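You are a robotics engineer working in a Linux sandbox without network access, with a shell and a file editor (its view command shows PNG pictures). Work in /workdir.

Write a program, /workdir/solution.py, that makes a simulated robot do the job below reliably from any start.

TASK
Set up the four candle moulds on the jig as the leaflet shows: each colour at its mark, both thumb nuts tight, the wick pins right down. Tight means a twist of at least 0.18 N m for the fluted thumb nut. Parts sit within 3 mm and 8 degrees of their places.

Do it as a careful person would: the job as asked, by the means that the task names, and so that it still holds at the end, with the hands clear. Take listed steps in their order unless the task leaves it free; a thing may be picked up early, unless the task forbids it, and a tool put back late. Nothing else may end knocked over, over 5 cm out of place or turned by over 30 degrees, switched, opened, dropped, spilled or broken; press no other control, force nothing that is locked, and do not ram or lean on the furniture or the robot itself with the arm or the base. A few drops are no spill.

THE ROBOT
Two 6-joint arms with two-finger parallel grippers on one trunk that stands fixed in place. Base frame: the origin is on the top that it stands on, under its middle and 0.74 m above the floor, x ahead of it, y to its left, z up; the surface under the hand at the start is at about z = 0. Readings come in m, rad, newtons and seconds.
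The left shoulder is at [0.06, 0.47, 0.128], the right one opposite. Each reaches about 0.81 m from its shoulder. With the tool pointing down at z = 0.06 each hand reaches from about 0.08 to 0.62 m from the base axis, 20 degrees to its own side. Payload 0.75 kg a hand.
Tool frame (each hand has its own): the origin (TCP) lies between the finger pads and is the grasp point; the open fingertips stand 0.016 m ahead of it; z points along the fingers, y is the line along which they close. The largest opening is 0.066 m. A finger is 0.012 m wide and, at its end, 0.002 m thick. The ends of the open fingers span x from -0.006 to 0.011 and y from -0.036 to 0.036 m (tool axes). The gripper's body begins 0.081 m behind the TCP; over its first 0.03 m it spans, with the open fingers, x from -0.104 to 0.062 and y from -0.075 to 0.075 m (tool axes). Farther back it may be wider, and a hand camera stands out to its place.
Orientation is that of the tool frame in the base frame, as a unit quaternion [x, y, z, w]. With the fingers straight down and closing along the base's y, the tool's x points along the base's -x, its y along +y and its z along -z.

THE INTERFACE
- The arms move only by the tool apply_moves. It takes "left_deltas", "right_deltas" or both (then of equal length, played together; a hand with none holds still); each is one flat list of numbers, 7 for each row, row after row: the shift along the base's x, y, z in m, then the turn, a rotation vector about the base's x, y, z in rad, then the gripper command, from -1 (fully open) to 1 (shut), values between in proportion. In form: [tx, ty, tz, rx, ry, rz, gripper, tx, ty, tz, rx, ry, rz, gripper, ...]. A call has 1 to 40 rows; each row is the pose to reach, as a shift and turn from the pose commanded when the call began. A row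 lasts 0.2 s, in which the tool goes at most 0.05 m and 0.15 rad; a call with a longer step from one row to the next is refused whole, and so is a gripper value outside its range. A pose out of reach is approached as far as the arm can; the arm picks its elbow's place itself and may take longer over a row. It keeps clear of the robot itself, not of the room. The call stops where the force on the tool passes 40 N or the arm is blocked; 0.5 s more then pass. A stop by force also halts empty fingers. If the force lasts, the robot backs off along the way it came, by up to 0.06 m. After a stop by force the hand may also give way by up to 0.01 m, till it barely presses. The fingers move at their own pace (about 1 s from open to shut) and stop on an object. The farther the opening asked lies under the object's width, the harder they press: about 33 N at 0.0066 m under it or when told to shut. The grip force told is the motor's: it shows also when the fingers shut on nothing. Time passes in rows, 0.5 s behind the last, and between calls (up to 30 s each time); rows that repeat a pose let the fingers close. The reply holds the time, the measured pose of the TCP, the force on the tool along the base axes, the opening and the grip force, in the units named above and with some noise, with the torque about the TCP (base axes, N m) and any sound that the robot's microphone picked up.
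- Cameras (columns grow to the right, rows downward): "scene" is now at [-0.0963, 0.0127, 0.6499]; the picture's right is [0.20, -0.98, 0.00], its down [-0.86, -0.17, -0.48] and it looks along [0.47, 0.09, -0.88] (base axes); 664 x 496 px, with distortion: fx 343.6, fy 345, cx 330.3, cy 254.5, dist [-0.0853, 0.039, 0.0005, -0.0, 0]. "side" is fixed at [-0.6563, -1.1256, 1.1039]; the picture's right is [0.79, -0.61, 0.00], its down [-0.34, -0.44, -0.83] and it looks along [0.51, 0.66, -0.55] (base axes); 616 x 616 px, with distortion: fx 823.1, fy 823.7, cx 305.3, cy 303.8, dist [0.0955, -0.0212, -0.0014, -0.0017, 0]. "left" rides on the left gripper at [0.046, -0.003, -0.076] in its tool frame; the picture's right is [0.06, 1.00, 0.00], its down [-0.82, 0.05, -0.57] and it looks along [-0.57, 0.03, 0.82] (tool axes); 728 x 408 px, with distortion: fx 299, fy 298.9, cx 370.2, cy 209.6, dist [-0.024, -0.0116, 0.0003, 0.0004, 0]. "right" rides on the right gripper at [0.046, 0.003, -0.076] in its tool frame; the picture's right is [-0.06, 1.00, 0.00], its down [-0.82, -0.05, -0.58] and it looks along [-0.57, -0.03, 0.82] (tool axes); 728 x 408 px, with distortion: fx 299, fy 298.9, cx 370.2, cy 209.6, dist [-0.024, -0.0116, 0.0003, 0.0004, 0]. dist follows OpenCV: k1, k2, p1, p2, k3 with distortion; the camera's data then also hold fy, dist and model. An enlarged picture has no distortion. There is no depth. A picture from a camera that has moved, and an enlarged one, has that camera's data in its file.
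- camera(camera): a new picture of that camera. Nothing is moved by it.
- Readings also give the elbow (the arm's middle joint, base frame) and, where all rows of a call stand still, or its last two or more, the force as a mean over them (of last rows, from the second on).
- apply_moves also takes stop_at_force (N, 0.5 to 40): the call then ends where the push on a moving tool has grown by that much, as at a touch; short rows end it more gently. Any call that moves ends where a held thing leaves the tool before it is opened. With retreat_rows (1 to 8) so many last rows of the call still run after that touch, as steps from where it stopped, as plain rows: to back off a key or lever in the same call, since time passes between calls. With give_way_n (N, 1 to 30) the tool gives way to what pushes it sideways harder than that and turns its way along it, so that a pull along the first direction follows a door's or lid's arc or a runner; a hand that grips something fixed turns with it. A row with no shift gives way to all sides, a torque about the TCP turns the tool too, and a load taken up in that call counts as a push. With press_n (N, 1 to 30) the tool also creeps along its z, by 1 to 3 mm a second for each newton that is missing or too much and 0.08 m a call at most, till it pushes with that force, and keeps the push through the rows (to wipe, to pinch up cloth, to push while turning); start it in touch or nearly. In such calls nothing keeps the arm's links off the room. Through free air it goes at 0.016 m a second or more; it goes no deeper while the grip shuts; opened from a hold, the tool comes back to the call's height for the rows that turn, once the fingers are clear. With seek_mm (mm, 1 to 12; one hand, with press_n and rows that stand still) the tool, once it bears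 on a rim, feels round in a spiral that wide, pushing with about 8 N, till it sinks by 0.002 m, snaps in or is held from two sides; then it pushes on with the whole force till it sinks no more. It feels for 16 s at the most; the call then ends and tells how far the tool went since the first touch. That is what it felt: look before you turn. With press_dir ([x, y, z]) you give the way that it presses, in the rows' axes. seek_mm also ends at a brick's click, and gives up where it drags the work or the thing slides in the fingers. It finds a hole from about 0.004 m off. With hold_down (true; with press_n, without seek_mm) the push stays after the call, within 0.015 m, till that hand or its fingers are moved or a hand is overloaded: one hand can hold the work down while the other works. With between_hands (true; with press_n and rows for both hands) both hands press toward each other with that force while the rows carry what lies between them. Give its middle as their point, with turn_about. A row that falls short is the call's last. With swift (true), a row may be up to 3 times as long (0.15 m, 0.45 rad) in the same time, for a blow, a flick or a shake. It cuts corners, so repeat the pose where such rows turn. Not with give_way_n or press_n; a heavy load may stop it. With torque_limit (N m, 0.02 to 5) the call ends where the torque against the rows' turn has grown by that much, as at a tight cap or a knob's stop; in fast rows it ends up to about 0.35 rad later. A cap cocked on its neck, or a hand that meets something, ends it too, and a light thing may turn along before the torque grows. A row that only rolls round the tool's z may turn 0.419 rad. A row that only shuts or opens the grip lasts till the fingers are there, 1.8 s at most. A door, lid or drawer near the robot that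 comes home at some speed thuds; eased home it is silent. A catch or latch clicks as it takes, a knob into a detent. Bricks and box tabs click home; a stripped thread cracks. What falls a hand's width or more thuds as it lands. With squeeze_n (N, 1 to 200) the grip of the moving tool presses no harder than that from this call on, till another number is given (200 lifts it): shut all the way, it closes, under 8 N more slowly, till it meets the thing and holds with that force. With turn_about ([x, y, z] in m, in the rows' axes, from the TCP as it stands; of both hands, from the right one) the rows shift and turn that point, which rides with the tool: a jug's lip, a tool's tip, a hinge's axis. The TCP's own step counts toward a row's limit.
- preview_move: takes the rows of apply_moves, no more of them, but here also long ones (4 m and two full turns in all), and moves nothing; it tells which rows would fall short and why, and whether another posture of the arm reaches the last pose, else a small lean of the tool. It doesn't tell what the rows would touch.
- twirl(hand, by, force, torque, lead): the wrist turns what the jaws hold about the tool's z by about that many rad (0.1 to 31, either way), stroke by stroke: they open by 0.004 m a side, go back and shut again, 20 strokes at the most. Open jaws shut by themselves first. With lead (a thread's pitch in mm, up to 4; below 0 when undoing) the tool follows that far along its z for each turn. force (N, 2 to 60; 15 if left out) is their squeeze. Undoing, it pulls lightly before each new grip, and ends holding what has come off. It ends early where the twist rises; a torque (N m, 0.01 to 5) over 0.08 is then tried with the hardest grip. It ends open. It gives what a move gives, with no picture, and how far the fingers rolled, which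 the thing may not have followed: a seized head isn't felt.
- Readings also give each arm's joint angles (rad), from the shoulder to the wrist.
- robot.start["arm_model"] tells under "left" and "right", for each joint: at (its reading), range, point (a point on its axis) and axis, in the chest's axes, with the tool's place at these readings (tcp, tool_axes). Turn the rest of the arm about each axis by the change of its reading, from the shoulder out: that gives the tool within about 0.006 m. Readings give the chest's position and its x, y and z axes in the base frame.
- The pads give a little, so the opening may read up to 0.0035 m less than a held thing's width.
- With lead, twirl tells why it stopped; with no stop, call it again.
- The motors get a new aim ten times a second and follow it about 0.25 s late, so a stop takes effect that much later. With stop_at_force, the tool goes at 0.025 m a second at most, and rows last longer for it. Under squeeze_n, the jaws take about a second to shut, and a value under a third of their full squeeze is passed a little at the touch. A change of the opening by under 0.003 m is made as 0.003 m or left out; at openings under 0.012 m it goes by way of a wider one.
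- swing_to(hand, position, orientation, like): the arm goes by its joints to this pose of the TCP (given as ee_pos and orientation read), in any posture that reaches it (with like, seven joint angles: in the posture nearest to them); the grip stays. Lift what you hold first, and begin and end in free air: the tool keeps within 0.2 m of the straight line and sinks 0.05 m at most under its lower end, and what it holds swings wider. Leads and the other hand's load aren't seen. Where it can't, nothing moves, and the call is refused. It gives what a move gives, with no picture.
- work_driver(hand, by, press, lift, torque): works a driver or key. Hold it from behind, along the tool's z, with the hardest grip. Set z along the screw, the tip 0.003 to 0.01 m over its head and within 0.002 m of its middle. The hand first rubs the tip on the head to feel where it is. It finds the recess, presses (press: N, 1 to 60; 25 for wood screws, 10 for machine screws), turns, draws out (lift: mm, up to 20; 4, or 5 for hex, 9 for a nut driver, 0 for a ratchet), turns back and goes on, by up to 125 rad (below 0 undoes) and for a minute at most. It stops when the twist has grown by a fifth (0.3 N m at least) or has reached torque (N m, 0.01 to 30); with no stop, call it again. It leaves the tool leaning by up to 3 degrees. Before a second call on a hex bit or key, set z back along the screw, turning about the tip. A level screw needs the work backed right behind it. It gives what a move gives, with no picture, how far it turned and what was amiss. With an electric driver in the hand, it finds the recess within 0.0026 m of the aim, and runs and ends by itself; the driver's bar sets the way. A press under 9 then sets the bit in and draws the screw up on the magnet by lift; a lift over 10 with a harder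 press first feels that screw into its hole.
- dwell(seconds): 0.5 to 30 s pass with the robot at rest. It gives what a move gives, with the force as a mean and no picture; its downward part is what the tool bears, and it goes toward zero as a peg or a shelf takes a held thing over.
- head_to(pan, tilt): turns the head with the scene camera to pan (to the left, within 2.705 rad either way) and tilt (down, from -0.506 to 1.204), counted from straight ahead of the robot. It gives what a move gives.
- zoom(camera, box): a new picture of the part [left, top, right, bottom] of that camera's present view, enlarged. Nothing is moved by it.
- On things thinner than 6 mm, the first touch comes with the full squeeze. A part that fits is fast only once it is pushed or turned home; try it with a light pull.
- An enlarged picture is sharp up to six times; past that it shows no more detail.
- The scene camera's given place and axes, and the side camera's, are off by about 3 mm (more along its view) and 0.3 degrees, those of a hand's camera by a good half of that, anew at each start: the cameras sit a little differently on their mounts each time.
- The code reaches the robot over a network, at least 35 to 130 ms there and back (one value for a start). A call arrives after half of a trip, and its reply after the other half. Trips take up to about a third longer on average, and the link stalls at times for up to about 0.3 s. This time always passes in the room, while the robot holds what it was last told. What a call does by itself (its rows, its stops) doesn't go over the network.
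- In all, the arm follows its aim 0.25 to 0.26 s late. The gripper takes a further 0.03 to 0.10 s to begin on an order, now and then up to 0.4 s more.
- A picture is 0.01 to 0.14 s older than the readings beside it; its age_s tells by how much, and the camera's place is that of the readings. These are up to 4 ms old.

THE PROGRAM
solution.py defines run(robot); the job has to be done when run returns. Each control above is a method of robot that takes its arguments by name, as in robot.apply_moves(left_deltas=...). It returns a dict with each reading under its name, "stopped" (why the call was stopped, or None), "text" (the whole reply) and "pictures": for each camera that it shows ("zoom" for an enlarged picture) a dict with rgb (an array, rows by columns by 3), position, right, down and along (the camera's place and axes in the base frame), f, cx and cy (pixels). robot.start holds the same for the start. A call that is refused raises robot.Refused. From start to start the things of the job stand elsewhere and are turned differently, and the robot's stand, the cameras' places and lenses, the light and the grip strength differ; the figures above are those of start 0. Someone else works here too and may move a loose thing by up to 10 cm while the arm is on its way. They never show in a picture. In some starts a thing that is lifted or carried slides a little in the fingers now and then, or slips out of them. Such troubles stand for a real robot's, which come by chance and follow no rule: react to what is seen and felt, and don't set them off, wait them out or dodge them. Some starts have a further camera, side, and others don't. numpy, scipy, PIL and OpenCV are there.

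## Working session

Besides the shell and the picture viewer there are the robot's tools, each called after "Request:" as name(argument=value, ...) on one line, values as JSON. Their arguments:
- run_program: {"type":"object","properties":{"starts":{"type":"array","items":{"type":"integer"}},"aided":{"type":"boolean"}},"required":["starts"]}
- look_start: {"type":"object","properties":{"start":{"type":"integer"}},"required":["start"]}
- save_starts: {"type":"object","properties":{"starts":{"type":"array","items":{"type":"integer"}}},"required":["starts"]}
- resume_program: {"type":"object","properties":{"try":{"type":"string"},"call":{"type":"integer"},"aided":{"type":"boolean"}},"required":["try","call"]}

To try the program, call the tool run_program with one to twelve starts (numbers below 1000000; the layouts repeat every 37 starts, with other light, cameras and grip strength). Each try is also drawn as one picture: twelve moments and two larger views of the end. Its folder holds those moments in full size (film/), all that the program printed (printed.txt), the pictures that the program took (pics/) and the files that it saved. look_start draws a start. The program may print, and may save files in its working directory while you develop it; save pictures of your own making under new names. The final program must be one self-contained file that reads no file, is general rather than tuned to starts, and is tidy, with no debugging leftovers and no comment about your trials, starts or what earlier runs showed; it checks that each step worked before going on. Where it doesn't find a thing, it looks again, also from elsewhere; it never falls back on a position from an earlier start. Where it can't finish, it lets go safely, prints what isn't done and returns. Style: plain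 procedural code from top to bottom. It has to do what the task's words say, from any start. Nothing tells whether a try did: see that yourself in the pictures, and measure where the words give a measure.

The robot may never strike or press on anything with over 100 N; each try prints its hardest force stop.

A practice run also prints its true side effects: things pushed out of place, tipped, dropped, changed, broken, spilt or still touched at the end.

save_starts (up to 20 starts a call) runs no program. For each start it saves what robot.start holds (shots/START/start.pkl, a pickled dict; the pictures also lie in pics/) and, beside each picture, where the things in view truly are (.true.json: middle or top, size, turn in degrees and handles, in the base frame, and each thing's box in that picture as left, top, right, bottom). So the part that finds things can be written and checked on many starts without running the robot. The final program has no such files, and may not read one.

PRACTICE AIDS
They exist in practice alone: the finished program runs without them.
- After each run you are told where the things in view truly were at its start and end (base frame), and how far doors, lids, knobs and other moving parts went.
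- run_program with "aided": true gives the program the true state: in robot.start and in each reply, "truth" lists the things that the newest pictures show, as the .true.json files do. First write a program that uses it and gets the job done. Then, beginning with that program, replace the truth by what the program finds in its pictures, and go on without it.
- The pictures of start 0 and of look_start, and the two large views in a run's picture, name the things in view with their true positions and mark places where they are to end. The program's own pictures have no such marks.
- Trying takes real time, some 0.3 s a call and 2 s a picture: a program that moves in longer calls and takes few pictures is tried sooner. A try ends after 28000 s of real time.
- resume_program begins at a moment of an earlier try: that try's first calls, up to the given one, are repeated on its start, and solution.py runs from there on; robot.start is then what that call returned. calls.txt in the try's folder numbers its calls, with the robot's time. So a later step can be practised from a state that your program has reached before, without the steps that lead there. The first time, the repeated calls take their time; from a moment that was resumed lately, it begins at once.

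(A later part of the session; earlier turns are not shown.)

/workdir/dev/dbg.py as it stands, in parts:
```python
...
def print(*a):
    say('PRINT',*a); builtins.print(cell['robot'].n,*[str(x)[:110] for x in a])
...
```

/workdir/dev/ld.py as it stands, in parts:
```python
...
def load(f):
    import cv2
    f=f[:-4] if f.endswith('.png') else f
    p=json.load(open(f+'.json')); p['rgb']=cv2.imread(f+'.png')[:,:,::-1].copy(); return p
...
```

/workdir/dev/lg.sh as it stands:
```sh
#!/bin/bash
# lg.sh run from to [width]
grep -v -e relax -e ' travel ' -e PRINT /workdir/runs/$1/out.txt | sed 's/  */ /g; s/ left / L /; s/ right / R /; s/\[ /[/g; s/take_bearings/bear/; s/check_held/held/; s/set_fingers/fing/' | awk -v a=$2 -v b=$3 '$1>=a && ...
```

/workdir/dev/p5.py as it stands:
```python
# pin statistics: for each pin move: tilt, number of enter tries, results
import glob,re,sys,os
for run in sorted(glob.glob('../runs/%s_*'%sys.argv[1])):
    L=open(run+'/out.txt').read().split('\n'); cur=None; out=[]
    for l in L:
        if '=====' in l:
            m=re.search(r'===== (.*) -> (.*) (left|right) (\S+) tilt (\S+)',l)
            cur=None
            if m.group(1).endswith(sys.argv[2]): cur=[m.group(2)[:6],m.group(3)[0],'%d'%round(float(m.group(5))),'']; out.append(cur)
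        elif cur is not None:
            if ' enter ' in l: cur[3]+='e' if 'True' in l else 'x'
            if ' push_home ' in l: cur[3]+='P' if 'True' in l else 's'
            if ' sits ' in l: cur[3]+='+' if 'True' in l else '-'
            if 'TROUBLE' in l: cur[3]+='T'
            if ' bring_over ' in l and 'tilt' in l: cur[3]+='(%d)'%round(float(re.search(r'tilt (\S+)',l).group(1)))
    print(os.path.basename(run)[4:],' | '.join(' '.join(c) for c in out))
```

```bash
cd /workdir/dev; echo ---14; bash lg.sh 021_start14 570 625 200; echo ---14b;  bash lg.sh 021_start14 872 935 200
```

```text
---14
570 688 held R 0.98/1 change [0.0 -0.1 -0.3 0.6 0.2 -0.1] foot [2.1 -0.6 21.4] axis [-15.4 3.9 -55.0]
571 690 glide R moved [0.58 1.7 -22.1] off [0.0 1.2 1.4 -0.2 0.3 0.0] F [-0.5, 0.9, 10.9] w 19.4
573 692 fing R 32.40 w 32.7 N 0.2 moved [-0.2 0.0 0.0 0.0 0.3 -0.1]
574 693 ===== bar -> R bar right 0.13 tilt -0.0 cant 0.0 head 60.0 32.0 at [144.9 1.2 -0. ] to [294.6 -84.6 101. ]
576 697 measure R bar 0.99/1 arm [0.1 0.2 2.3 -0.0 0.1 0.0] part [144.5 1.5 0.9 ] 59.9 0.2
577 698 glide R moved [-0.96 -0.2 -36.0] off [1.4 0.6 -0.3 -0.1 -0.0 -0.1] F [0.6, 3.0, 4.7] w 32.7
578 698 measure R bar 1.00/1 arm [0.0 0.0 0.4 -0.0 0.0 0.0] part [144.5 1.3 0.7] 59.9 0.2
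579 699 glide R moved [-0.62 -0.7 -14.9] off [0.8 0.1 0.0 -0.0 -0.0 -0.1] F [0.3, 2.9, 4.9] w 32.7
581 701 fing R 0.00 w 19.4 N 26.1 moved [0.2 -0.2 -0.2 -0.0 -0.0 0.0]
583 702 held R 0.96/1 change [-0.4 -0.0 -0.1 0.0 -0.0 0.0] foot [1.5 -0.0 16.8] axis [0.0 0.0 -57.3 ]
584 703 bring_over raised Trouble('the R arm was stopped: stopped in row 1 (right hand): the held thing L the tool; the commanded pose is now the measured one')
584 703 TROUBLE Trouble('the R arm was stopped: stopped in row 1 (right hand): the held thing L the tool; the commanded pose is now the measured one')
585 703 held raised Trouble('the bar has slipped out of the fingers')
587 705 fing R 12.00 w 12.2 N 0.1 moved [0.4 0.2 0.4 0.0 -0.0 0.0]
589 707 regain_command R True [-0.41 -0.1 0.2 -0.0 0.1 0.0]
602 714 survey missing ['bar']
616 726 bear R 0.87 [-0.4 -0.3 -2.6 0.0 -0.1 0.0]
616 726 look_down_on [139.86 -15.6 5. ] ('right', array([234.3, -182.5, 248.0]))
622 740 bear L 0.89 [-0.0 0.0 -1.3 -0.5 -0.1 -0.2 ]
622 740 look_down_on [138.78 -15.5 8. ] ('left', array([235.6, 146.5, 247.8]))
623 740 fit_anyhow bar 0.97 point [138.7 -15.5 8. ] [146.1 -1.2 5.1] lean 0.0 low -0.0
623 740 examine bar [139.86 -15.6 5. ] [146.1 -1.2 5.1] lean 0.0 low 0.0
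623 740 hunt bar False [146.13 -1.2 5.1] lean 0.0 low 0.0
623 740 ===== bar -> R bar right 1.72 tilt 16.0 cant 0.0 head 64.6 32.0 at [146.1 -1.2 0. ] to [294.6 -84.6 101. ]
---14b
872 1056 held R 0.82/1 change [0.2 0.2 0.2 0.0 0.1 -0.0] foot [-1.1 -0.7 20.1] axis [22.6 3.7 -52.5]
872 1056 bear R 0.88 [0.2 -0.1 0.0 -0.0 -0. 0.0]
872 1056 look_ahead L nut held off [-0.47 1.0 9.0 0.7 0.1 0.0]
872 1056 push_home True
874 1058 fing R 41.50 w 41.8 N 0.1 moved [0.3 -0.1 0.0 -0.0 -0.1 -0. ]
881 1075 bear L 0.88 [0.5 0.3 1.7 0.4 0.2 0.1]
881 1075 find_nut 0.89/4 [-0.1 0.3 8.0] yaw 0.5 lean 0.1
882 1077 glide L moved [-1.42 0.3 -27.2] off [1.4 -1.2 -0.8 -0.6 -0.3 -0.1] F [1.9, -3.3, 5.9] w 41.0
883 1078 glide L moved [-1.46 1.2 2.0] off [-0.0 0.0 -3.7 -0.1 0.1 -0.1] F [-3.3, 5.5, -5.9] w 41.0
884 1079 glide L moved [1.15 -1.4 -0.9] off [1.0 -1.4 0.2 -0.4 -0.1 -0.1] F [1.6, -2.4, 4.7] w 41.0
885 1079 glide L moved [-0.64 1.2 3.2] off [0.4 -0.1 -1.4 -0.3 -0.1 -0.1] F [0.1, 2.4, -7.8] w 41.0
886 1080 glide L moved [-0. -1. -3.34] off [0.4 -1.1 0.1 -0.6 -0.4 -0.1] F [1.1, -1.4, 4.3] w 41.0
888 1082 fing L 0.00 w 28.5 N 15.5 moved [-0.5 -2.0 -0.9 -0.4 0.1 0.0]
890 1085 spin_nut True 0.40 L q5 -1.6 lag 0.0 twist -0.0 F [-4.5, 3.3, 0.4] w 19.4 N 11.3 moved [-14.5 -6.2 -2.6]
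891 1086 fing raised Trouble('the L arm was stopped: stopped in row 1 (left hand): the held thing left the tool; the commanded pose is now the measured one')
891 1086 TROUBLE Trouble('the L arm was stopped: stopped in row 1 (left hand): the held thing left the tool; the commanded pose is now the measured one')
893 1088 fing L 12.00 w 12.2 N 0.0 moved [0.5 -0.8 2.4 -0.5 -0.3 0.0]
895 1090 regain_command L True [0.18 -0.2 0.2 -0.1 -0.0 0.0]
908 1096 survey missing ['nut']
910 1102 bear L 0.84 [-0.2 0.0 -2.0 -0.2 -0.2 -0.1]
910 1102 look_down_on [295.1 81.35 131. ] ('left', array([226.2, 199.8, 226.9 ]))
914 1108 bear L 0.83 [-0.8 -0.1 0.4 -0.2 0.2 0.1]
914 1108 look_down_on [295.1 81.35 131. ] ('left', array([362.3, 200.6, 229.4]))
915 1108 fit_anyhow nut 0.96 point [295.1 81.3 131. ] [295.1 82.1 127.1 ] lean 1.2 low 118.9
915 1108 examine nut [295.1 81.35 5. ] [295.1 82.1 127.1 ] lean 1.2 low 118.9
919 1123 bear L 0.90 [0.5 -0.2 2.1 0.2 0.0 0.0]
919 1123 find_nut 0.90/4 [0.0 0.2 8.3] yaw 6.1 lean 0.1
920 1125 glide L moved [0.21 -0.6 -26.6] off [0.7 0.3 0.4 -0.4 -0.0 0.0] F [2.3, -3.4, 5.3] w 42.6
922 1127 fing L 0.00 w 28.5 N 15.3 moved [-0.7 0.0 -0.7 0.0 0.0 -0.0]
926 1133 spin_nut False 0.40 L q5 2.8 lag 0.4 twist 0.0 F [1.8, -3.2, -0.2] w 28.5 N 15.1 moved [-0.8 0.2 -1.5]
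928 1134 fing L 41.00 w 40.7 N 0.0 moved [-0.0 -0.0 0.0 -0. -0.0 -0.0]
931 1138 bear L 0.86 [0.0 0.1 -0.6 -0.0 0.0 -0.1]
931 1138 find_nut 0.94/4 [-0.2 0.2 7.0] yaw -11.3 lean 0.0
932 1139 glide L moved [-0.91 0. 0.9] off [-0.7 0.7 0.6 0.0 0.1 0.0] F [-7.0, 13.3, -5.9] w 40.7
934 1142 fing L 0.00 w 28.5 N 15.1 moved [0.4 -0.0 -0.2 0.0 -0.1 -0.1 ]
```

```bash
cd /workdir/dev; python3 - <<'E'
import pickle, numpy as np
np.set_printoptions(precision=3,suppress=True,linewidth=200)
L=pickle.load(open('../runs/021_start14/log.pkl','rb'))
for d in L:
    if 860<=d['n']<=893:
        a=d['args']; r=a.get('left_deltas')
        print(d['n'],d['call'],round(d.get('t',0),1),{k:v for k,v in a.items() if 'deltas' not in k and k not in('like','box')}, None if r is None else (len(r)//7,np.array(r[-7:])), np.array(d.get('left_ee_pos',[0]))*1000, d.get('left_width'), d.get('left_contact_force'), d.get('stopped'))
for d in L:
    if d['n'] in (890,891): print(d['text'][:1500])
E
bash lg.sh 021_start14 845 872 200
```

```text
860 apply_moves 1048.5 {} None [260.5 469.6 300.1] 0.0661 [0.9, 0.0, -0.4] None
861 camera 0 {'camera': 'right'} None [0] None None None
862 apply_moves 1049.5 {} None [260.5 469.6 300.2] 0.0661 [0.4, -0.7, 0.7] None
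863 camera 0 {'camera': 'right'} None [0] None None None
864 apply_moves 1050.7 {} None [260.5 469.6 300.1] 0.0661 [0.6, -0.1, 0.1] None
865 camera 0 {'camera': 'right'} None [0] None None None
866 apply_moves 1052.2 {} None [260.5 469.6 300.1] 0.0661 [-0.2, -0.8, -0.7] None
867 apply_moves 1053.0 {} None [260.5 469.6 300.1] 0.0661 [-0.9, -0.6, -0.9] None
868 apply_moves 1053.9 {} None [260.5 469.6 300.1] 0.0661 [-0.2, 0.2, -0.6] None
869 apply_moves 1055.3 {} None [260.5 469.6 300.1] 0.0661 [0.7, 0.0, 0.4] None
870 camera 0 {'camera': 'right'} None [0] None None None
871 apply_moves 1056.5 {} None [260.5 469.6 300.1] 0.0661 [0.4, -0.2, 0.0] None
872 camera 0 {'camera': 'right'} None [0] None None None
873 apply_moves 1057.4 {} None [260.5 469.6 300.1] 0.0661 [-0.9, -0.2, 0.3] None
874 apply_moves 1058.4 {} None [260.5 469.6 300.1] 0.0661 [-0.7, -0.5, 0.1] None
875 apply_moves 1059.2 {} None [260.5 469.6 300.1] 0.0661 [-0.3, 0.0, 0.8] None
876 apply_moves 1062.9 {} None [260.5 469.6 300.2] 0.0661 [-0.6, -0.5, -0.9] None
877 apply_moves 1066.7 {} None [260.5 469.6 300.2] 0.0661 [-0.2, -0.8, 0.2] None
878 apply_moves 1067.8 {} None [260.5 469.6 300.2] 0.0661 [0.6, -0.3, -0.1] None
879 apply_moves 1071.6 {} (16, array([ 0.091, -0.168, -0.036, -0.022, -0.001,  0.781, -0.242])) [348.1 305.1 262.2] 0.041 [-8.7, 6.9, -6.6] None
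880 apply_moves 1075.4 {} (16, array([-0.06 , -0.221, -0.1  ,  0.006,  0.019,  0.788, -0.242])) [292.8  80.7 165. ] 0.041 [2.6, -2.5, 4.7] None
881 camera 0 {'camera': 'left'} None [0] None None None
882 apply_moves 1077.1 {} (5, array([ 0.   ,  0.   , -0.027, -0.003, -0.011,  0.005, -0.242])) [291.5  81.2 137.8] 0.041 [1.9, -3.3, 5.9] None
883 apply_moves 1077.8 {} (1, array([-0.   , -0.002,  0.018, -0.022, -0.009,  0.001, -0.242])) [290.   82.5 139.8] 0.041 [-3.3, 5.5, -5.9] None
884 apply_moves 1078.6 {} (1, array([-0.   ,  0.001, -0.017,  0.023,  0.009, -0.   , -0.242])) [291.2  80.9 138.8] 0.041 [1.6, -2.4, 4.7] None
885 apply_moves 1079.4 {} (1, array([ 0.   , -0.001,  0.027, -0.039, -0.023, -0.   , -0.242])) [290.5  82.3 142.1] 0.041 [0.1, 2.4, -7.8] None
886 apply_moves 1080.2 {} (1, array([-0.   ,  0.001, -0.027,  0.039,  0.023,  0.   , -0.242])) [290.6  81.2 138.8] 0.041 [1.1, -1.4, 4.3] None
887 apply_moves 1081.0 {} (1, array([ 0.001, -0.001,  0.011, -0.033, -0.016, -0.004, -0.242])) [291.2  80.4 137.6] 0.041 [0.2, -1.2, -1.8] None
888 apply_moves 1082.3 {'squeeze_n': 15} (1, array([0., 0., 0., 0., 0., 0., 1.])) [290.   79.1 137.8] 0.0285 [0.3, -0.5, 0.4] None
889 apply_moves 1083.1 {} (1, array([-0.001, -0.001, -0.004, -0.005,  0.004,  0.   ,  1.   ])) [290.3  78.8 137.8] 0.0285 [2.9, -4.7, 7.3] None
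890 apply_moves 1084.7 {'torque_limit': 0.1} (7, array([ 0.   ,  0.   ,  0.   ,  0.038, -0.115, -2.747,  1.   ])) [275.9  75.1 136.1] 0.0194 [-4.5, 3.3, 0.4] stopped in row 4 (left hand): the torque grew by the amount asked; the commanded pose is now the measured one
891 apply_moves 1086.3 {} (1, array([ 0.   , -0.   ,  0.013, -0.028, -0.014,  0.001,  1.   ])) [272.   72.5 137.3] 0.0 [-2.6, 3.1, -1.3] stopped in row 1 (left hand): the held thing left the tool; the commanded pose is now the measured one
892 apply_moves 1087.1 {} (1, array([ 0.   , -0.   ,  0.013, -0.028, -0.014,  0.001,  1.   ])) [271.7  72.2 138.2] 0.0 [2.4, -5.1, -3.3] None
893 apply_moves 1088.0 {} (1, array([0.   , 0.   , 0.   , 0.   , 0.   , 0.   , 0.636])) [272.5  71.7 139.8] 0.0122 [6.6, -11.2, 0.0] None
t: 1084.7
left_ee_pos: [0.2759, 0.0751, 0.1361]
left_orientation: [-0.306, 0.952, -0.005, -0.02]
left_contact_force: [-4.5, 3.3, 0.4]
left_torque: [0.19, 0.12, -0.02]
left_width: 0.0194
left_grip_force: 11.3
left_joint angles: [1.052, 0.337, 0.0, 1.422, 0.044, 1.382, 1.665]
left_elbow: [0.1373, 0.335, 0.3921]
right_ee_pos: [0.2642, -0.4727, 0.3011]
right_orientation: [-0.025, 1.0, -0.012, 0.005]
right_contact_force: [-1.5, -0.2, -2.9]
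right_torque: [0.03, -0.23, 0.03]
right_width: 0.0418
right_grip_force: 0.0
right_joint angles: [0.009, -0.485, 0.0, 1.787, -0.024, 1.829, -0.049]
right_elbow: [-0.0271, -0.4711, 0.4211]
left joints allow a turn about the tool's z of: [4.712, -1.396]
chest position: [0.0, 0.0001, 0.1278]
chest axes: [[1.0, 0.0, 0.0], [0.0, 1.0, 0.0], [0.0, 0.0, 1.0]]
head pan, tilt: [-0.003, 1.002]
stopped in row 4 (left hand): the torque grew by the amount asked; the commanded pose is now the measured one
t: 1086.3
left_ee_pos: [0.272, 0.0725, 0.1373]
left_orientation: [-0.311, 0.95, -0.007, -0.024]
left_contact_force: [-2.6, 3.1, -1.3]
left_torque: [-0.13, -0.13, 0.01]
left_width: 0.0
left_grip_force: 20.2
left_joint angles: [1.059, 0.333, 0.0, 1.422, 0.049, 1.382, 1.682]
left_elbow: [0.1359, 0.335, 0.392]
right_ee_pos: [0.2643, -0.4727, 0.3012]
right_orientation: [-0.025, 1.0, -0.012, 0.006]
right_contact_force: [-0.8, -0.2, -2.1]
right_torque: [0.06, -0.21, 0.04]
right_width: 0.0418
right_grip_force: 0.1
right_joint angles: [0.009, -0.485, 0.0, 1.787, -0.024, 1.829, -0.049]
right_elbow: [-0.0271, -0.4711, 0.4211]
left joints allow a turn about the tool's z of: [4.712, -1.222]
chest position: [0.0, 0.0001, 0.1278]
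chest axes: [[1.0, 0.0, 0.0], [0.0, 1.0, 0.0], [0.0, 0.0, 1.0]]
head pan, tilt: [-0.003, 1.002]
stopped in row 1 (left hand): the held thing left the tool; the commanded pose is now the measured one
845 1037 held R 0.80/1 change [0.1 -0.1 -0.1 0.4 0.2 0.3] foot [0.3 -0.2 19.7] axis [16.2 1.7 -54.9]
845 1037 bear R 0.89 [-0.1 0.1 -0.1 0.0 -0.0 0.0]
845 1037 look_ahead L nut held off [0.77 1.3 36.6 1.3 0.2 -0.4]
846 1038 glide R moved [-0.33 -1.1 -10.0] off [0.4 -0.1 -1.4 -0.2 -0.0 0.2] F [-2.3, -5.9, -0.2] w 28.5
847 1038 held R 0.76/1 change [-0.1 0.0 0.0 0.2 -0.4 0.5] foot [0.2 -0.2 19.8] axis [16.6 2.1 -54.7]
847 1038 bear R 0.88 [0.0 -0. 0.2 -0.0 0.0 -0.0]
847 1038 look_ahead L nut held off [0.51 -0.3 26.6 -0.7 0.3 -0.1]
848 1039 glide R moved [-0.68 0.4 -4.3] off [-0.0 0.4 -0.1 0. 0.2 0.1 ] F [11.0, 26.6, 4.0] w 28.5
849 1040 glide R moved [-0.27 -0.1 -0.9] off [-0.3 0.3 9.3 1. -0.1 -0.0] F [8.7, 20.2, 5.6] w 28.5
850 1040 held R 0.85/1 change [0.0 -0.1 -0.3 0.2 -0.0 -0.0] foot [0.2 -0.4 19.5] axis [16.6 2.3 -54.7]
850 1040 bear R 0.88 [0.3 -0.1 -0.2 -0.0 -0.0 -0. ]
850 1040 look_ahead L nut held off [-0.12 0.5 21.6 0.9 0.0 0.0]
850 1040 enter False
852 1041 held R 0.82/1 change [0.0 -0.0 0.0 0.1 0.1 0.1] foot [0.3 -0.4 19.6 ] axis [16.4 2.5 -54.8]
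852 1041 bear R 0.89 [-0.4 -0.1 -0.1 -0.0 -0.0 0.0]
852 1041 look_ahead L nut held off [-0.21 0.4 36.2 1.4 -0.0 -0.0]
853 1042 glide R moved [1.01 0.4 -6.9] off [-0.0 0.4 1.1 0.4 -0.2 0.0] F [-7.3, -17.6, -4.4] w 28.5
854 1042 held R 0.79/1 change [0.0 -0.0 -0.0 0.2 -0.0 0.2] foot [0.3 -0.5 19.5] axis [16.5 2.9 -54.7]
854 1042 bear R 0.89 [0.3 0.0 0.2 0.0 0.0 -0.0]
854 1042 look_ahead L nut held off [1.16 0.6 29.4 0.3 0.1 -0.1]
855 1044 glide R moved [0.58 -0.1 -5.7] off [0.9 0.4 1.1 0.2 -0.0 -0.0] F [7.3, 12.8, 5.1] w 28.5
856 1044 glide R moved [-0.09 -0.8 5.0] off [1.1 1.3 0.4 0.1 -0.0 0.0] F [0.4, -0.7, -7.5] w 28.5
857 1046 glide R moved [-0.27 0.7 -3.6] off [0.6 0.3 2.5 0.3 -0.0 0.0] F [6.8, 13.9, 4.6] w 28.5
858 1046 glide R moved [-0.21 -1.0 5.9] off [0.6 1.0 2.7 0.2 -0.0 -0.2] F [0.7, -0.1, -7.3] w 28.5
859 1047 glide R moved [0.23 0.5 -8.5] off [0.6 -0.2 -0.0 0.1 -0.0 0.0] F [2.8, 2.9, 5.2] w 28.5
860 1048 glide R moved [-0.17 0.3 -0.8] off [0.4 0.1 9.5 0.7 -0.4 0.1] F [10.7, 22.5, 6.7] w 28.5
861 1048 held R 0.82/1 change [-0. -0.0 -0.0 0.1 -0.1 0.0] foot [0.3 -0.5 19.5 ] axis [16.6 3.0 -54.7]
861 1048 bear R 0.89 [-0.0 -0.0 0.0 0.0 0.0 -0.0]
861 1048 look_ahead L nut held off [1.22 0.3 21.7 0.6 -0.2 0.1]
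861 1048 enter False
863 1050 held R 0.78/1 change [0.1 -0.1 -0. 0.5 0.5 -0.0] foot [0.4 -0.7 19.5 ] axis [16.1 3.5 -54.8]
863 1050 bear R 0.90 [-0.3 0.3 -0.0 0.0 0.0 0.0]
863 1050 look_ahead L nut held off [1.43 1.3 37.5 1.3 0.1 0.4]
864 1051 glide R moved [-2.13 0.9 -9.9] off [0.1 1.8 -0.5 0.1 0.0 0.0] F [-0.6, -0.3, 1.6] w 28.5
865 1051 held R 0.78/5 change [-1.9 -0.0 -0. 0.5 -7.6 -0.3] foot [-1.5 -0.7 19.4] axis [23.3 3.9 -52.1]
865 1051 bear R 0.87 [0.3 -0.0 0.0 -0.0 -0.0 -0.0]
865 1051 look_ahead L nut held off [-0.17 -0.0 26.9 -7.5 0.2 -0.0]
866 1052 glide R moved [-1.75 -1.6 -4.7] off [-1.0 0.7 0.4 -0.2 0.0 0.1] F [8.9, 21.5, 2.1] w 28.5
867 1053 glide R moved [-0.66 -3.2 4.7] off [-1.3 -0.0 -0.2 0.1 0.0 0.0] F [9.6, 20.4, 2.4] w 28.5
868 1054 glide R moved [1.44 2.9 -5.3 ] off [-0.2 0.4 -0.1 0.0 0.0 -0.0] F [-6.1, -17.0, -2.7] w 28.5
869 1055 glide R moved [-0.14 0. -11.1] off [-0.4 0.4 -0.7 0. 0.0 0.1] F [2.3, 3.3, 5.3] w 28.5
870 1055 held R 0.87/1 change [0.1 -0.2 0.4 -0.1 0.6 -0.2] foot [-1.4 -0.9 19.9] axis [22.7 3.6 -52.4]
870 1055 bear R 0.86 [0.1 0.0 -0.0 -0.0 0.0 -0.0]
870 1055 look_ahead L nut held off [-1.31 0.7 10.8 0.5 -0.2 0.3 ]
870 1055 enter True
871 1056 glide R moved [0.48 0.0 -1.7] off [-0.8 0.6 4.3 0.5 0.0 -0.1 ] F [-2.8, -4.8, 8.8] w 28.9
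872 1056 held R 0.82/1 change [0.2 0.2 0.2 0.0 0.1 -0.0] foot [-1.1 -0.7 20.1] axis [22.6 3.7 -52.5]
872 1056 bear R 0.88 [0.2 -0.1 0.0 -0.0 -0. 0.0]
872 1056 look_ahead L nut held off [-0.47 1.0 9.0 0.7 0.1 0.0]
872 1056 push_home True
```

```bash
cd /workdir/dev; echo ---1; bash lg.sh 021_start1 994 1024 200; echo ---4;  bash lg.sh 021_start4 843 875 200; for k in seal tube cap bar nut pin; do python3 p5.py 021 $k; done
```

```text
---1
994 1278 bear R 0.80 [0.0 0.1 -2.0 -0.0 -0.0 0.1]
994 1278 measure R pin 0.89/1 arm [-0.0 0. 0.0 -0. 0. -0. ] part [286.2 -42.4 21.7] -179.5 0.3
994 1278 sits True
994 1278 ===== pin -> purple pin R 2.57 tilt -0.0 cant 0.0 head 30.0 29.6 at [424.7 -296.4 4.5 ] to [286.3 -132.3 22. ]
997 1287 measure R pin 0.76/1 arm [0.6 0.4 3.2 -0.2 0.0 -0.0] part [423.7 -296.5 7.1] -60.0 0.2
998 1288 glide R moved [-4.75 3.2 -34.3] off [-0.3 1.8 -0.2 0.0 0.1 -0.0] F [0.5, 0.6, 4.8] w 29.5
999 1288 measure R pin 0.48/1 arm [-0.0 0.0 -0.0 -0. 0. -0. ] part [423.7 -296.5 7.1] -60.0 0.2
999 1288 TROUBLE Trouble('the pin is not where it was')
1011 1293 survey missing []
1011 1293 ===== pin -> purple pin R 2.61 tilt -0.0 cant 0.0 head 0.0 29.6 at [424.7 -296.4 4.5 ] to [286.3 -132.3 22. ]
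1013 1298 measure R pin 0.88/1 arm [0.0 -0.0 -0.0 -0.1 0. -0. ] part [424.1 -296.0 4.4] -89.9 0.0
1014 1299 glide R moved [-0.47 -0.0 -31.8] off [-0.3 0.0 1.6 -0.1 0.1 0.1] F [1.1, 1.2, 3.8] w 29.5
1015 1299 measure R pin 0.89/1 arm [-0.0 0.0 -0.2 -0.0 -0.0 0. ] part [424.2 -295.8 4.4] -89.9 0.2
1016 1301 glide R moved [0.99 -0.8 -22.2] off [0.5 -0.6 0.8 -0.0 0.3 -0.0] F [0.6, 1.1, 5.3] w 29.5
1018 1303 fing R 0.00 w 16.9 N 17.0 moved [0.3 -0.3 -0.0 -0.0 -0.0 0.1 ]
1020 1304 follow_shaft -0.55 [-0.1 -1.0 0.0 0.6 -0.0 0. ]
1021 1304 follow_shaft 14.40 [2.0 1.7 -0.0 -1. 1.2 -0.0]
1021 1304 held R 0.91/1 change [1.8 2.6 -1.0 -1.6 1.2 -0. ] foot [3.7 2.6 108.3] axis [-0.9 -1.6 -57.2]
1023 1311 follow_shaft 7.24 [-1.2 -0.1 0.0 0.1 -0.6 0.0]
1024 1311 follow_shaft 16.74 [0.3 0.3 -0.0 -0.2 0.2 -0. ]
1024 1311 held R 0.89/1 change [0.2 -0.2 0.0 0.2 0.2 -0. ] foot [3.9 2.4 108.3] axis [-1.1 -1.4 -57.2]
1024 1311 bear R 0.85 [-0.6 0.0 -0.2 0.2 -0.1 -0.0]
1024 1311 look_ahead purple pin held off [1.49 -1.3 141.2 -0.0 -0.7 -0. ]
---4
845 1087 survey missing []
845 1087 ===== pin -> purple pin R 18.06 tilt 16.0 cant 0.0 head 44.9 29.6 at [427.3 -270.6 4.5 ] to [289.8 -26.6 22. ]
847 1106 measure R pin 0.58/1 arm [0.3 0.2 1.2 -0.2 0.0 -0.1] part [427.3 -270.6 4.5 ] -45.0 0.0
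847 1106 measure R pin 0.56/1 arm [0. 0. 0.0 -0. 0. -0. ] part [427.3 -270.6 4.5 ] -45.0 0.0
847 1106 TROUBLE Trouble('the pin is not where it was')
859 1111 survey missing []
859 1111 ===== pin -> purple pin R 18.04 tilt 16.0 cant 0.0 head 59.9 29.6 at [427.3 -150.6 4.5 ] to [289.8 -26.6 22. ]
862 1130 measure R pin 0.64/1 arm [0.0 0.0 0.7 -0.2 -0.2 -0.0] part [426.8 -150.6 4.6] -30.0 0.1
863 1131 glide R moved [3.85 8.5 -33.8] off [1.3 1.0 0.5 -0.0 0.2 0.0] F [2.8, 1.5, 4.5] w 30.0
864 1131 measure R pin 0.85/1 arm [-0.1 -0.0 0.5 -0.1 -0.2 0. ] part [426.5 -150.3 4.5] -30.0 0.3
865 1133 glide R moved [2.78 5.0 -21.7] off [1.0 0.8 0.2 -0.1 0.0 0.2] F [2.7, 2.0, 5.7] w 30.0
867 1135 fing R 0.00 w 16.8 N 19.4 moved [-0.0 0.3 -0.6 0.0 0.0 0.0]
869 1136 follow_shaft 2.94 [-0.2 -0.7 0.0 0.4 -0.1 -0.1]
870 1136 follow_shaft 25.98 [-0.6 1.4 0.1 -0.7 -0.4 0.2]
870 1136 held R 0.92/1 change [-0.9 2.1 0.2 -1.3 -0.4 0.3] foot [29.2 2.1 105.8] axis [-15.2 -1.4 -55.2]
872 1141 follow_shaft 0.15 [0.6 0.5 -0.1 -0.3 0.3 0.0]
873 1141 follow_shaft 27.44 [-0.3 0. 0.0 0. -0.2 0. ]
873 1141 held R 0.81/1 change [0.0 -1.2 -0.4 0.7 -0.2 -0.2 ] foot [29.3 0.9 105.4] axis [-15.0 -0.6 -55.2]
873 1141 bear R 0.75 [-1.0 -1.2 -0.5 0.2 0.2 -0.0]
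873 1141 look_ahead purple pin held off [-0.02 -1.9 143.5 0.4 -0.3 -0. ]
874 1144 bring_over 3.26 tool [289.3 -26.6 131.8] tilt 15.4 head 90.1 q [1.0 0.3 1.0 0.0 1.4 -0.5]
875 1144 follow_shaft 2.65 [-0.4 -0.1 0.1 0.0 -0.2 -0.0]
start0 teal s r 16 (14)e+ | yellow l 8 (7)e+ | table r 0 (0) | pink s l 8 (8)e+ | purple l 8 (7)e+
start1 teal s r 16 (14)e+ | yellow l 8 (7)xe+ | table l 0 (-1) | purple r 0 (0)e+ | table r 0 (0) | pink s l 0 (0)e+
start11 teal s r 16 (14)e+ | yellow l 8 (7)e+ | table l 0 (0) | purple r 0 (-1)e+ | table r 0 T | table r 0 (-1) | pink s l 0 (0)e+
start13 teal s l 0 (-2)e+ | yellow l 8 (7)e+ | purple l 0 (-1)e+ | table r 0 (0) | pink s l 0 (0)e+
start14 teal s r 16 (15)e+ | yellow l 8 (7)e+ | table l 0 T | purple r -8 (-8)e+ | table r 0 (0) | pink s l 0 (0)xxxe+
start15 teal s r 16 (14)e+ | yellow l 8 (7)e+ | table l 0 (-1) | purple r 0 (-1)e+ | table r 0 (-1) | pink s l 0 (0)xe+
start16 teal s r 16 (16)e+ | yellow l 8 (8)e+ | purple l 8 (7)e+ | table r -16 (-18) | pink s l 0 (0)e+
start2 pink s r 8 (7)e+ | teal s r 0 (-2)e+ | purple r 0 (-1)e+ | yellow l 24 (24)e+
start4 teal s l 16 (14)e+ | yellow l 8 (7)e+ | purple l 8 (7)e+ | table r 0 (-2) | pink s l 0 (-1)e+
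start5 teal s r 16 (15)e+ | yellow l 8 (8)e+ | purple r 0 (-1)e+ | table r 0 (0) | pink s l 0 (0)e+
start7 teal s r 16 (17)e+ | yellow l 8 (6)e+ | table l 0 (-1) | purple r 0 (-1)e+ | table r 0 (0) | pink s l 0 (0)e+
start8 teal s r 0 (-1)e+ | yellow l 16 (16)e+ | purple r 24 (20)e+ | pink s r 8 (8)e+
start0 pink t l 0 (0)eP+ | teal t l 0 (0)eP+ | yellow l -8 (-8)eP+ | purple r 8 (8)eP+
start1 pink t l 0 (0)eP+ | teal t l 0 (0)eP+ | yellow r 0 (0)eP+ | purple l 32 (32)eP+
start11 pink t l 0 (0)eP+ | teal t l 0 (0)eP+ | yellow l -8 (-8)eP+ | purple l 16 (16)eP+
start13 pink t l 0 (0)eP+ | yellow l 0 (0)eP+ | purple l 0 (0)eP+ | teal t l 58 (-33)eP+
start14 pink t l 0 (0)eP+ | teal t l 0 (0)eP+ | yellow l -16 T | yellow l 8 (8)eP+ | purple r 8 (8)eP+
start15 teal t l 0 (0)eP+ | yellow l 8 (8)eP+ | table l 0 (1) | purple r 0 T | pink t l 32 (31)eP+ | purple r 58 (-33)eP+
start16 pink t l 0 (0)eP+ | teal t l 0 (0)eP+ | yellow l 0 (0)eP+ | purple l 16 (16)eP+
start2 pink t l 24 (24)eP+ | teal t l 16 (16)eP+ | table l 0 (0) | purple r 0 (-1)eP+ | table l 8 (8) | yellow r 0 (0)eP+
start4 pink t l 0 (0)eP+ | teal t l 0 (0)eP+ | yellow l 0 (0)eP+ | purple l 8 (8)eP+
start5 pink t l 0 (0)eP+ | teal t l 0 (0)eP+ | yellow l 8 (8)eP+ | purple l 32 (32)eP+
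start7 pink t l 8 (8)eP+ | teal t l 0 (0)eP+ | yellow l 8 (8)eP+ | table l -8 (-9) | purple r 0 (0)eP+
start8 pink t r 24 (24)eP+ | teal t l 0 (0)eP+ | yellow l 16 (16)eP+ | table l 0 (0) | purple r 0 (0)eP+
start0 pink c l 0 (0)eP+ | teal c l 0 (0)eP+ | yellow r 0 (1)eP+ | purple r 0 (0)eP+
start1 teal c l 0 (0)eP+ | yellow r 0 (0)eP+ | purple r 8 T | purple r 0 (0)eP+ | pink c r 32 (31)eP+
start11 pink c l 0 (0)eP+ | teal c l 0 (0)eP+ | yellow r -8 (-8)eP+ | purple r 0 (1)eP+
start13 pink c l 0 (0)eP+ | teal c l 0 T | teal c l 0 (0)eP+ | purple r 8 (8)eP+ | yellow r 24 (24)eP+
start14 pink c l 24 (23)eP+ | teal c l 0 (1)xeP+ | yellow r 0 (0)eP+ | purple r 0 (1)eP+
start15 pink c l -16 (-15)eP+ | teal c r 16 (15)eP+ | yellow r 0 (0)eP+ | purple r 16 (16)eP+
start16 pink c l 0 (0)eP+ | teal c l -16 (-15)eP+ | yellow r 0 (0)eP+ | purple r 0 (0)eP+
start2 pink c l 8 (8)eP+ | teal c r 8 (8)eP+ | yellow r 0 (1)eP+ | purple r 0 (0)eP+
start4 pink c l 0 (0)eP+ | teal c l 0 (0)eP+ | yellow l 8 (9)eP+ | purple r 0 (0)eP+
start5 pink c l 0 (0)eP+ | teal c l 0 (0)eP+ | yellow r 0 (0)eP+ | purple r 0 (0)eP+
start7 pink c l 16 (16)xeP+ | teal c l 0 (1)xeP+ | yellow r 8 (8)eP+ | purple r 0 (0)eP+
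start8 pink c l 0 (0)eP+ | teal c l 8 (8)eP+ | yellow r 0 (0)eP+ | purple r 0 (1)eP+
start0 left b l 8 (8)eP+ | table l 0 (0) | right  r 0 (0)eP+
start1 left b l -8 (-8)eP+ | right  r -16 (-17)eP+
start11 left b l -16 (-16)eP+ | right  r 8 (8)eP+
start13 left b l 0 (0)eP+ | table l 0 (0) | right  l 0 (0)eP+
start14 left b l 8 (8)eP+ | table r 16 (15) | right  r 0 T | right  r 16 (16)eP+
start15 right  r -24 (-25)eP+ | left b l 24 (24)eP+
start16 left b l 0 (0)eP+ | right  l 8 (8)eP+
start2 left b r 16 (16)eP+ | table r 0 (0) | right  r 0 (-1)xeP+
start4 left b l 8 (7)eP+ | right  r 24 (24)eP+
start5 right  r 16 (16)eP+ | left b r -32 (-32)eP+
start7 right  r 16 (16)eP+ | left b l -16 (-16)eP+
start8 left b r 8 (8)eP+ | table r 0 T | table r 0 (0) | right  r 0 (0)eP+
start0 right  r 0 (0)eP+ | table r 0 (0) | left n l 0 (0)eP+
start1 right  r 0 (0)eP+ | left n r -24 (-25)eP+
start11 right  r 0 (-1)eP+ | table r 0 (-1) | left n l 0 (5)eP+
start13 left n l 8 (8)esx(21)xx(38)eP+ | right  r 16 (16)eP+
start14 right  r -16 (-17)eP+ | left n r -24 (-23)xxxxePT+
start15 right  r 0 (-1)eP+ | left n r -24 (-25)eP+
start16 right  r 0 (0)eP+ | left n r -32 (-30)eP+
start2 left n r 8 (7)eP+ | right  r 0 (-1)eP-T | right  r 1 T | right  r -1 T | right  r -17 T | right  r 17 T | right  r -15 T | right  r -23 T
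start4 right  r 16 (16)eP+ | table r 0 (4) | left n l 0 (0)eP+
start5 right  r 0 (6)eP+ | left n r 24 (23)xeP+
start7 right  r 0 (-1)eP+ | left n r -24 (-23)eP+
start8 left n r 16 (16)eP+ | right  r 0 T | right  r 0 (5)x(17)eP+
start0 yellow r 16 (15)eP+ | pink p l 8 (8)eP+ | teal p r 24 (24)xeP+ | yellow r 16 (16)eP+ | purple r 0 (1)eP+
start1 teal p r 24 (24)eP+ | pink p l -8 (-7)eP+ | teal p r 24 (24)eP+ | yellow r -8 (-7)eP+ | purple r 0 T | purple r 0 (1)eP+
start11 yellow r 16 (14)eP+ | pink p l 16 (16)eP+ | teal p r 24 (24)eP+ | yellow r 16 (15)eP+ | purple r 0 (0)eP+
start13 purple r 16 (15)eP+ | pink p l 8 (8)eP+ | purple r 16 (15)eP+ | teal p l 8 (7)eP+ | yellow r -48 (-47)eP+ | purple r 16 (15)eP+
start14 teal p r 24 (25)eP+ | pink p l 8 (8)eP+ | teal p r 24 (24)eP+ | yellow r 8 (8)eP+ | purple r 0 (0)eP+
start15 teal p r 24 (24)eP+ | pink p l -8 (-7)eP+ | teal p r 24 (25)eP+ | yellow r 8 (8)eP+ | purple r 0 (1)eP+
start16 yellow r 16 (16)eP+ | pink p l 8 (8)eP+ | teal p r 24 (24)eP+ | yellow r 16 (16)eP+ | purple r 0 (0)eP+
start2 
start4 purple r 16 T | purple r 16 (15)eP+ | pink p l 24 (24)eP+ | teal p r -48 (-46)eP+ | yellow r 24 (23)eP+ | purple r 16 (16)eP+
start5 teal p r 24 (24)eP+ | pink p l 8 (7)eP+ | teal p r 24 (24)eP+ | yellow r -8 (-8)eP+ | purple r 0 (0)eP+
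start7 teal p r 24 (26)eP+ | pink p l -8 (-9)eP+ | teal p r 24 (25)eP+ | yellow r -8 (-6)eP+ | purple r 0 (0)eP+
start8 pink p r 24 (23)eP+ | teal p r 8 (8)eP+ | yellow r 0 (0)eP+ | purple r 0 (1)eP+
```

```bash
cd /workdir/runs; for s in 021_start*; do echo $s; grep -e spin_nut -e '  step' -e tighten_nut $s/out.txt | sed 's/  */ /g' | awk '{ if($3=="spin_nut"){printf "%s(%s,%s) ", substr($4,1,1),$10,$12} else if($3=="step"){printf "[%s,%s] ",$8,$10} else {printf "=> %s\n",$4} }'; done | cut -c1-420
```

```text
021_start0
F(1.62,0.04) F(1.39,0.06) F(1.77,0.04) F(0.72,0.02) F(1.30,0.01) F(1.79,0.02) F(0.79,0.04) T(0.00,-0.14) [2.04,0.26] [2.09,0.29] [2.11,0.31] [2.31,0.32] => 0.31
F(1.66,-0.01) F(1.86,0.05) F(1.45,0.04) F(1.45,0.03) F(1.82,0.04) F(2.01,0.09) F(1.34,0.02) T(0.00,-0.13) [1.70,0.18] [2.09,0.31] [1.96,0.38] [2.49,0.32] => 0.34
021_start1
F(0.54,0.06) F(1.56,0.01) F(1.08,0.01) F(1.22,0.01) F(1.54,0.03) F(1.36,0.05) F(1.31,0.03) T(0.00,-0.13) [1.29,0.18] [2.18,0.21] [1.51,0.25] [1.57,0.27] [1.94,0.24] [1.53,0.25] [2.00,0.22] [1.86,0.24] [2.07,0.34] [1.93,0.26] [1.72,0.28] [1.93,0.30] [1.81,0.26] [1.57,0.33] [2.25,0.35] => 0.31
F(1.10,0.02) F(1.11,0.04) F(1.20,0.04) F(1.36,-0.02) F(0.73,0.05) F(0.76,0.04) F(0.40,0.06) T(0.00,-0.19) [1.24,0.22] [1.81,0.20] [1.39,0.22] [2.02,0.26] [1.85,0.25] [1.78,0.29] [1.99,0.29] [2.06,0.28] [2.33,0.27] [2.73,0.36] => 0.30
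021_start11
F(1.61,-0.00) F(1.20,0.02) F(1.71,0.04) F(1.38,0.02) F(1.08,0.07) F(1.75,0.03) F(1.08,0.01) T(0.00,-0.15) [1.97,0.30] [2.14,0.35] [2.26,0.40] => 0.35
F(0.72,-0.00) F(0.96,0.03) F(0.77,0.03) F(0.37,-0.02) F(0.79,0.05) F(0.06,0.04) F(-0.48,0.03) T(0.00,-0.10) [1.98,0.18] [2.67,0.36] [3.19,0.42] => 0.32
021_start13
F(1.42,0.04) F(1.61,0.05) F(1.42,0.02) F(1.07,-0.01) F(1.28,-0.01) F(0.81,-0.02) F(0.94,0.01) T(0.00,-0.01) [1.54,0.14] [1.32,0.08] [0.96,0.13] [1.22,0.13] [-0.08,-0.07] [1.55,0.07] [1.21,0.08] [0.70,0.12] [2.20,0.24] [1.77,0.25] [2.18,0.29] [2.01,0.26] [1.74,0.17] [2.56,0.33] [2.10,0.26] [2.75,0.37] => 0.32
F(0.86,0.09) F(1.79,0.05) F(1.47,0.05) F(1.47,0.03) F(1.34,0.07) F(0.98,-0.00) F(0.97,0.01) T(0.00,-0.08) [1.56,0.14] [1.78,0.16] [1.82,0.25] [2.21,0.25] [1.97,0.27] [2.39,0.31] [2.33,0.33] => 0.30
021_start14
F(1.61,0.04) F(1.93,0.05) F(1.26,0.06) F(1.33,0.03) F(1.07,0.02) F(1.35,0.04) F(1.54,0.04) T(0.00,-0.13) [1.37,0.11] [1.32,0.16] [1.35,0.19] [1.69,0.17] [1.76,0.28] [2.50,0.25] [2.30,0.25] [1.79,0.29] [1.97,0.26] [2.03,0.32] [1.95,0.28] [1.45,0.29] [2.28,0.24] [1.97,0.28] [2.30,0.33] [2.71,0.35] => 0.32
T(0.00,-0.01) F(0.42,0.04) F(0.40,0.03) F(1.27,0.00) F(1.07,0.03) F(1.07,0.00) F(1.49,-0.02) F(0.08,0.06) T(0.00,-0.11) [1.87,0.19] [1.93,0.23] [2.02,0.24] [2.00,0.23] [2.34,0.24] [1.80,0.28] [2.04,0.27] [2.27,0.30] [1.82,0.28] [2.28,0.31] [2.25,0.37] => 0.32
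021_start15
F(1.41,0.04) F(1.29,0.02) F(1.40,0.02) F(0.56,0.03) F(1.07,0.04) F(1.39,0.02) F(0.74,0.05) T(0.00,-0.12) [1.54,0.23] [1.99,0.26] [1.91,0.28] [2.71,0.29] [2.23,0.35] => 0.31
F(0.25,0.03) F(0.75,0.08) T(0.00,-0.06) F(1.42,0.04) F(1.19,0.03) F(0.93,0.05) F(1.47,0.02) F(0.72,0.05) T(0.00,-0.12) [1.11,0.17] [1.96,0.27] [1.65,0.24] [1.73,0.27] [1.67,0.26] [2.07,0.23] [1.97,0.27] [2.03,0.28] [2.19,0.29] [2.49,0.30] [2.54,0.32] => 0.30
021_start16
F(1.39,0.02) F(1.45,-0.01) F(1.35,-0.01) F(1.08,0.09) F(0.98,0.06) F(1.54,0.04) F(0.57,0.03) T(0.00,-0.10) [1.87,0.22] [2.07,0.28] [1.75,0.27] [2.25,0.32] [2.50,0.30] [2.79,0.35] => 0.32
F(0.77,0.09) F(1.79,0.08) F(1.22,0.08) F(0.59,0.06) F(1.45,0.03) F(1.57,0.03) F(1.30,0.07) T(0.00,-0.10) [2.18,0.29] [2.87,0.36] [2.38,0.39] => 0.35
021_start2
F(1.49,0.05) F(1.04,0.05) F(1.31,0.04) F(1.45,0.05) F(1.95,0.05) F(1.55,0.04) F(1.04,0.09) T(0.00,-0.13) [1.13,0.24] [1.32,0.19] [1.38,0.21] [1.51,0.22] [1.69,0.19] [2.09,0.22] [2.22,0.26] [2.07,0.30] [2.41,0.26] [2.24,0.28] [2.04,0.27] [2.39,0.29] [2.39,0.34] => 0.30
F(1.75,0.06) F(1.72,0.06) F(1.40,0.04) F(1.97,-0.01) F(1.55,-0.01) F(1.56,0.03) F(0.81,0.03) T(0.00,-0.07) [2.36,0.25] [2.38,0.32] [1.80,0.24] [2.48,0.31] [2.71,0.31] [2.65,0.31] => 0.31
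021_start4
F(0.96,0.06) F(1.60,0.03) F(0.76,0.04) F(1.61,0.10) F(0.96,0.07) F(1.03,0.07) F(0.42,0.07) T(0.00,-0.22) [1.40,0.21] [1.80,0.18] [1.51,0.25] [1.84,0.29] [1.35,0.25] [1.78,0.21] [1.94,0.28] [1.57,0.21] [1.75,0.22] [1.69,0.28] [2.04,0.29] [1.97,0.29] [1.58,0.30] [1.99,0.26] [1.93,0.24] [1.84,0.29] [1.50,0.29] [2.08,0.27] [2.52,0.29] [2.35,0.30] [2.62,0.27] [2.67,0.34] => 0.31
F(0.75,0.07) F(1.26,0.01) F(1.45,0.02) F(1.11,0.02) F(0.60,-0.01) F(0.76,0.04) F(0.44,0.05) T(0.00,-0.08) [0.81,0.07] [1.19,0.20] [1.59,0.18] [1.90,0.20] [1.64,0.20] [1.98,0.20] [1.93,0.24] [1.84,0.28] [2.74,0.28] [1.99,0.30] [2.30,0.33] => 0.30
021_start5
F(1.39,0.03) F(0.99,0.01) F(1.42,0.02) F(0.52,0.02) F(1.30,0.02) F(1.58,0.05) F(1.07,0.05) T(0.00,-0.13) [2.36,0.26] [2.46,0.29] [2.48,0.30] [2.61,0.29] [2.67,0.36] => 0.32
F(1.87,0.02) F(2.02,0.00) F(1.63,0.00) F(1.15,0.05) F(1.37,0.04) F(0.95,0.08) F(1.33,0.07) T(0.00,-0.13) [1.62,0.22] [2.27,0.30] [2.34,0.30] [2.34,0.30] => 0.30
021_start7
F(1.28,0.03) F(1.57,0.06) F(1.07,0.05) F(1.62,0.07) F(1.01,0.04) F(1.56,0.05) F(1.31,0.02) T(0.00,-0.10) [1.52,0.18] [2.25,0.25] [2.39,0.31] [1.93,0.26] [2.24,0.32] [2.33,0.39] => 0.32
F(0.65,0.05) F(0.66,0.05) F(0.69,0.06) F(1.27,0.07) F(0.73,0.05) F(0.58,0.01) F(0.27,0.04) T(0.00,-0.09) [2.32,0.34] [2.52,0.36] [2.50,0.39] => 0.36
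021_start8
F(0.26,0.09) F(1.43,0.05) F(1.61,0.05) F(1.77,0.02) F(1.30,0.03) F(1.31,0.09) F(0.97,0.04) T(0.00,-0.11) [1.67,0.27] [2.09,0.30] [1.89,0.29] [2.21,0.30] [2.07,0.36] => 0.32
F(1.21,0.02) F(1.25,-0.01) F(0.81,0.02) F(1.26,0.03) F(0.72,0.04) F(1.41,-0.00) F(1.37,0.03) T(0.00,-0.18) [1.89,0.23] [2.02,0.25] [2.02,0.30] [2.50,0.30] [2.42,0.35] => 0.32
```

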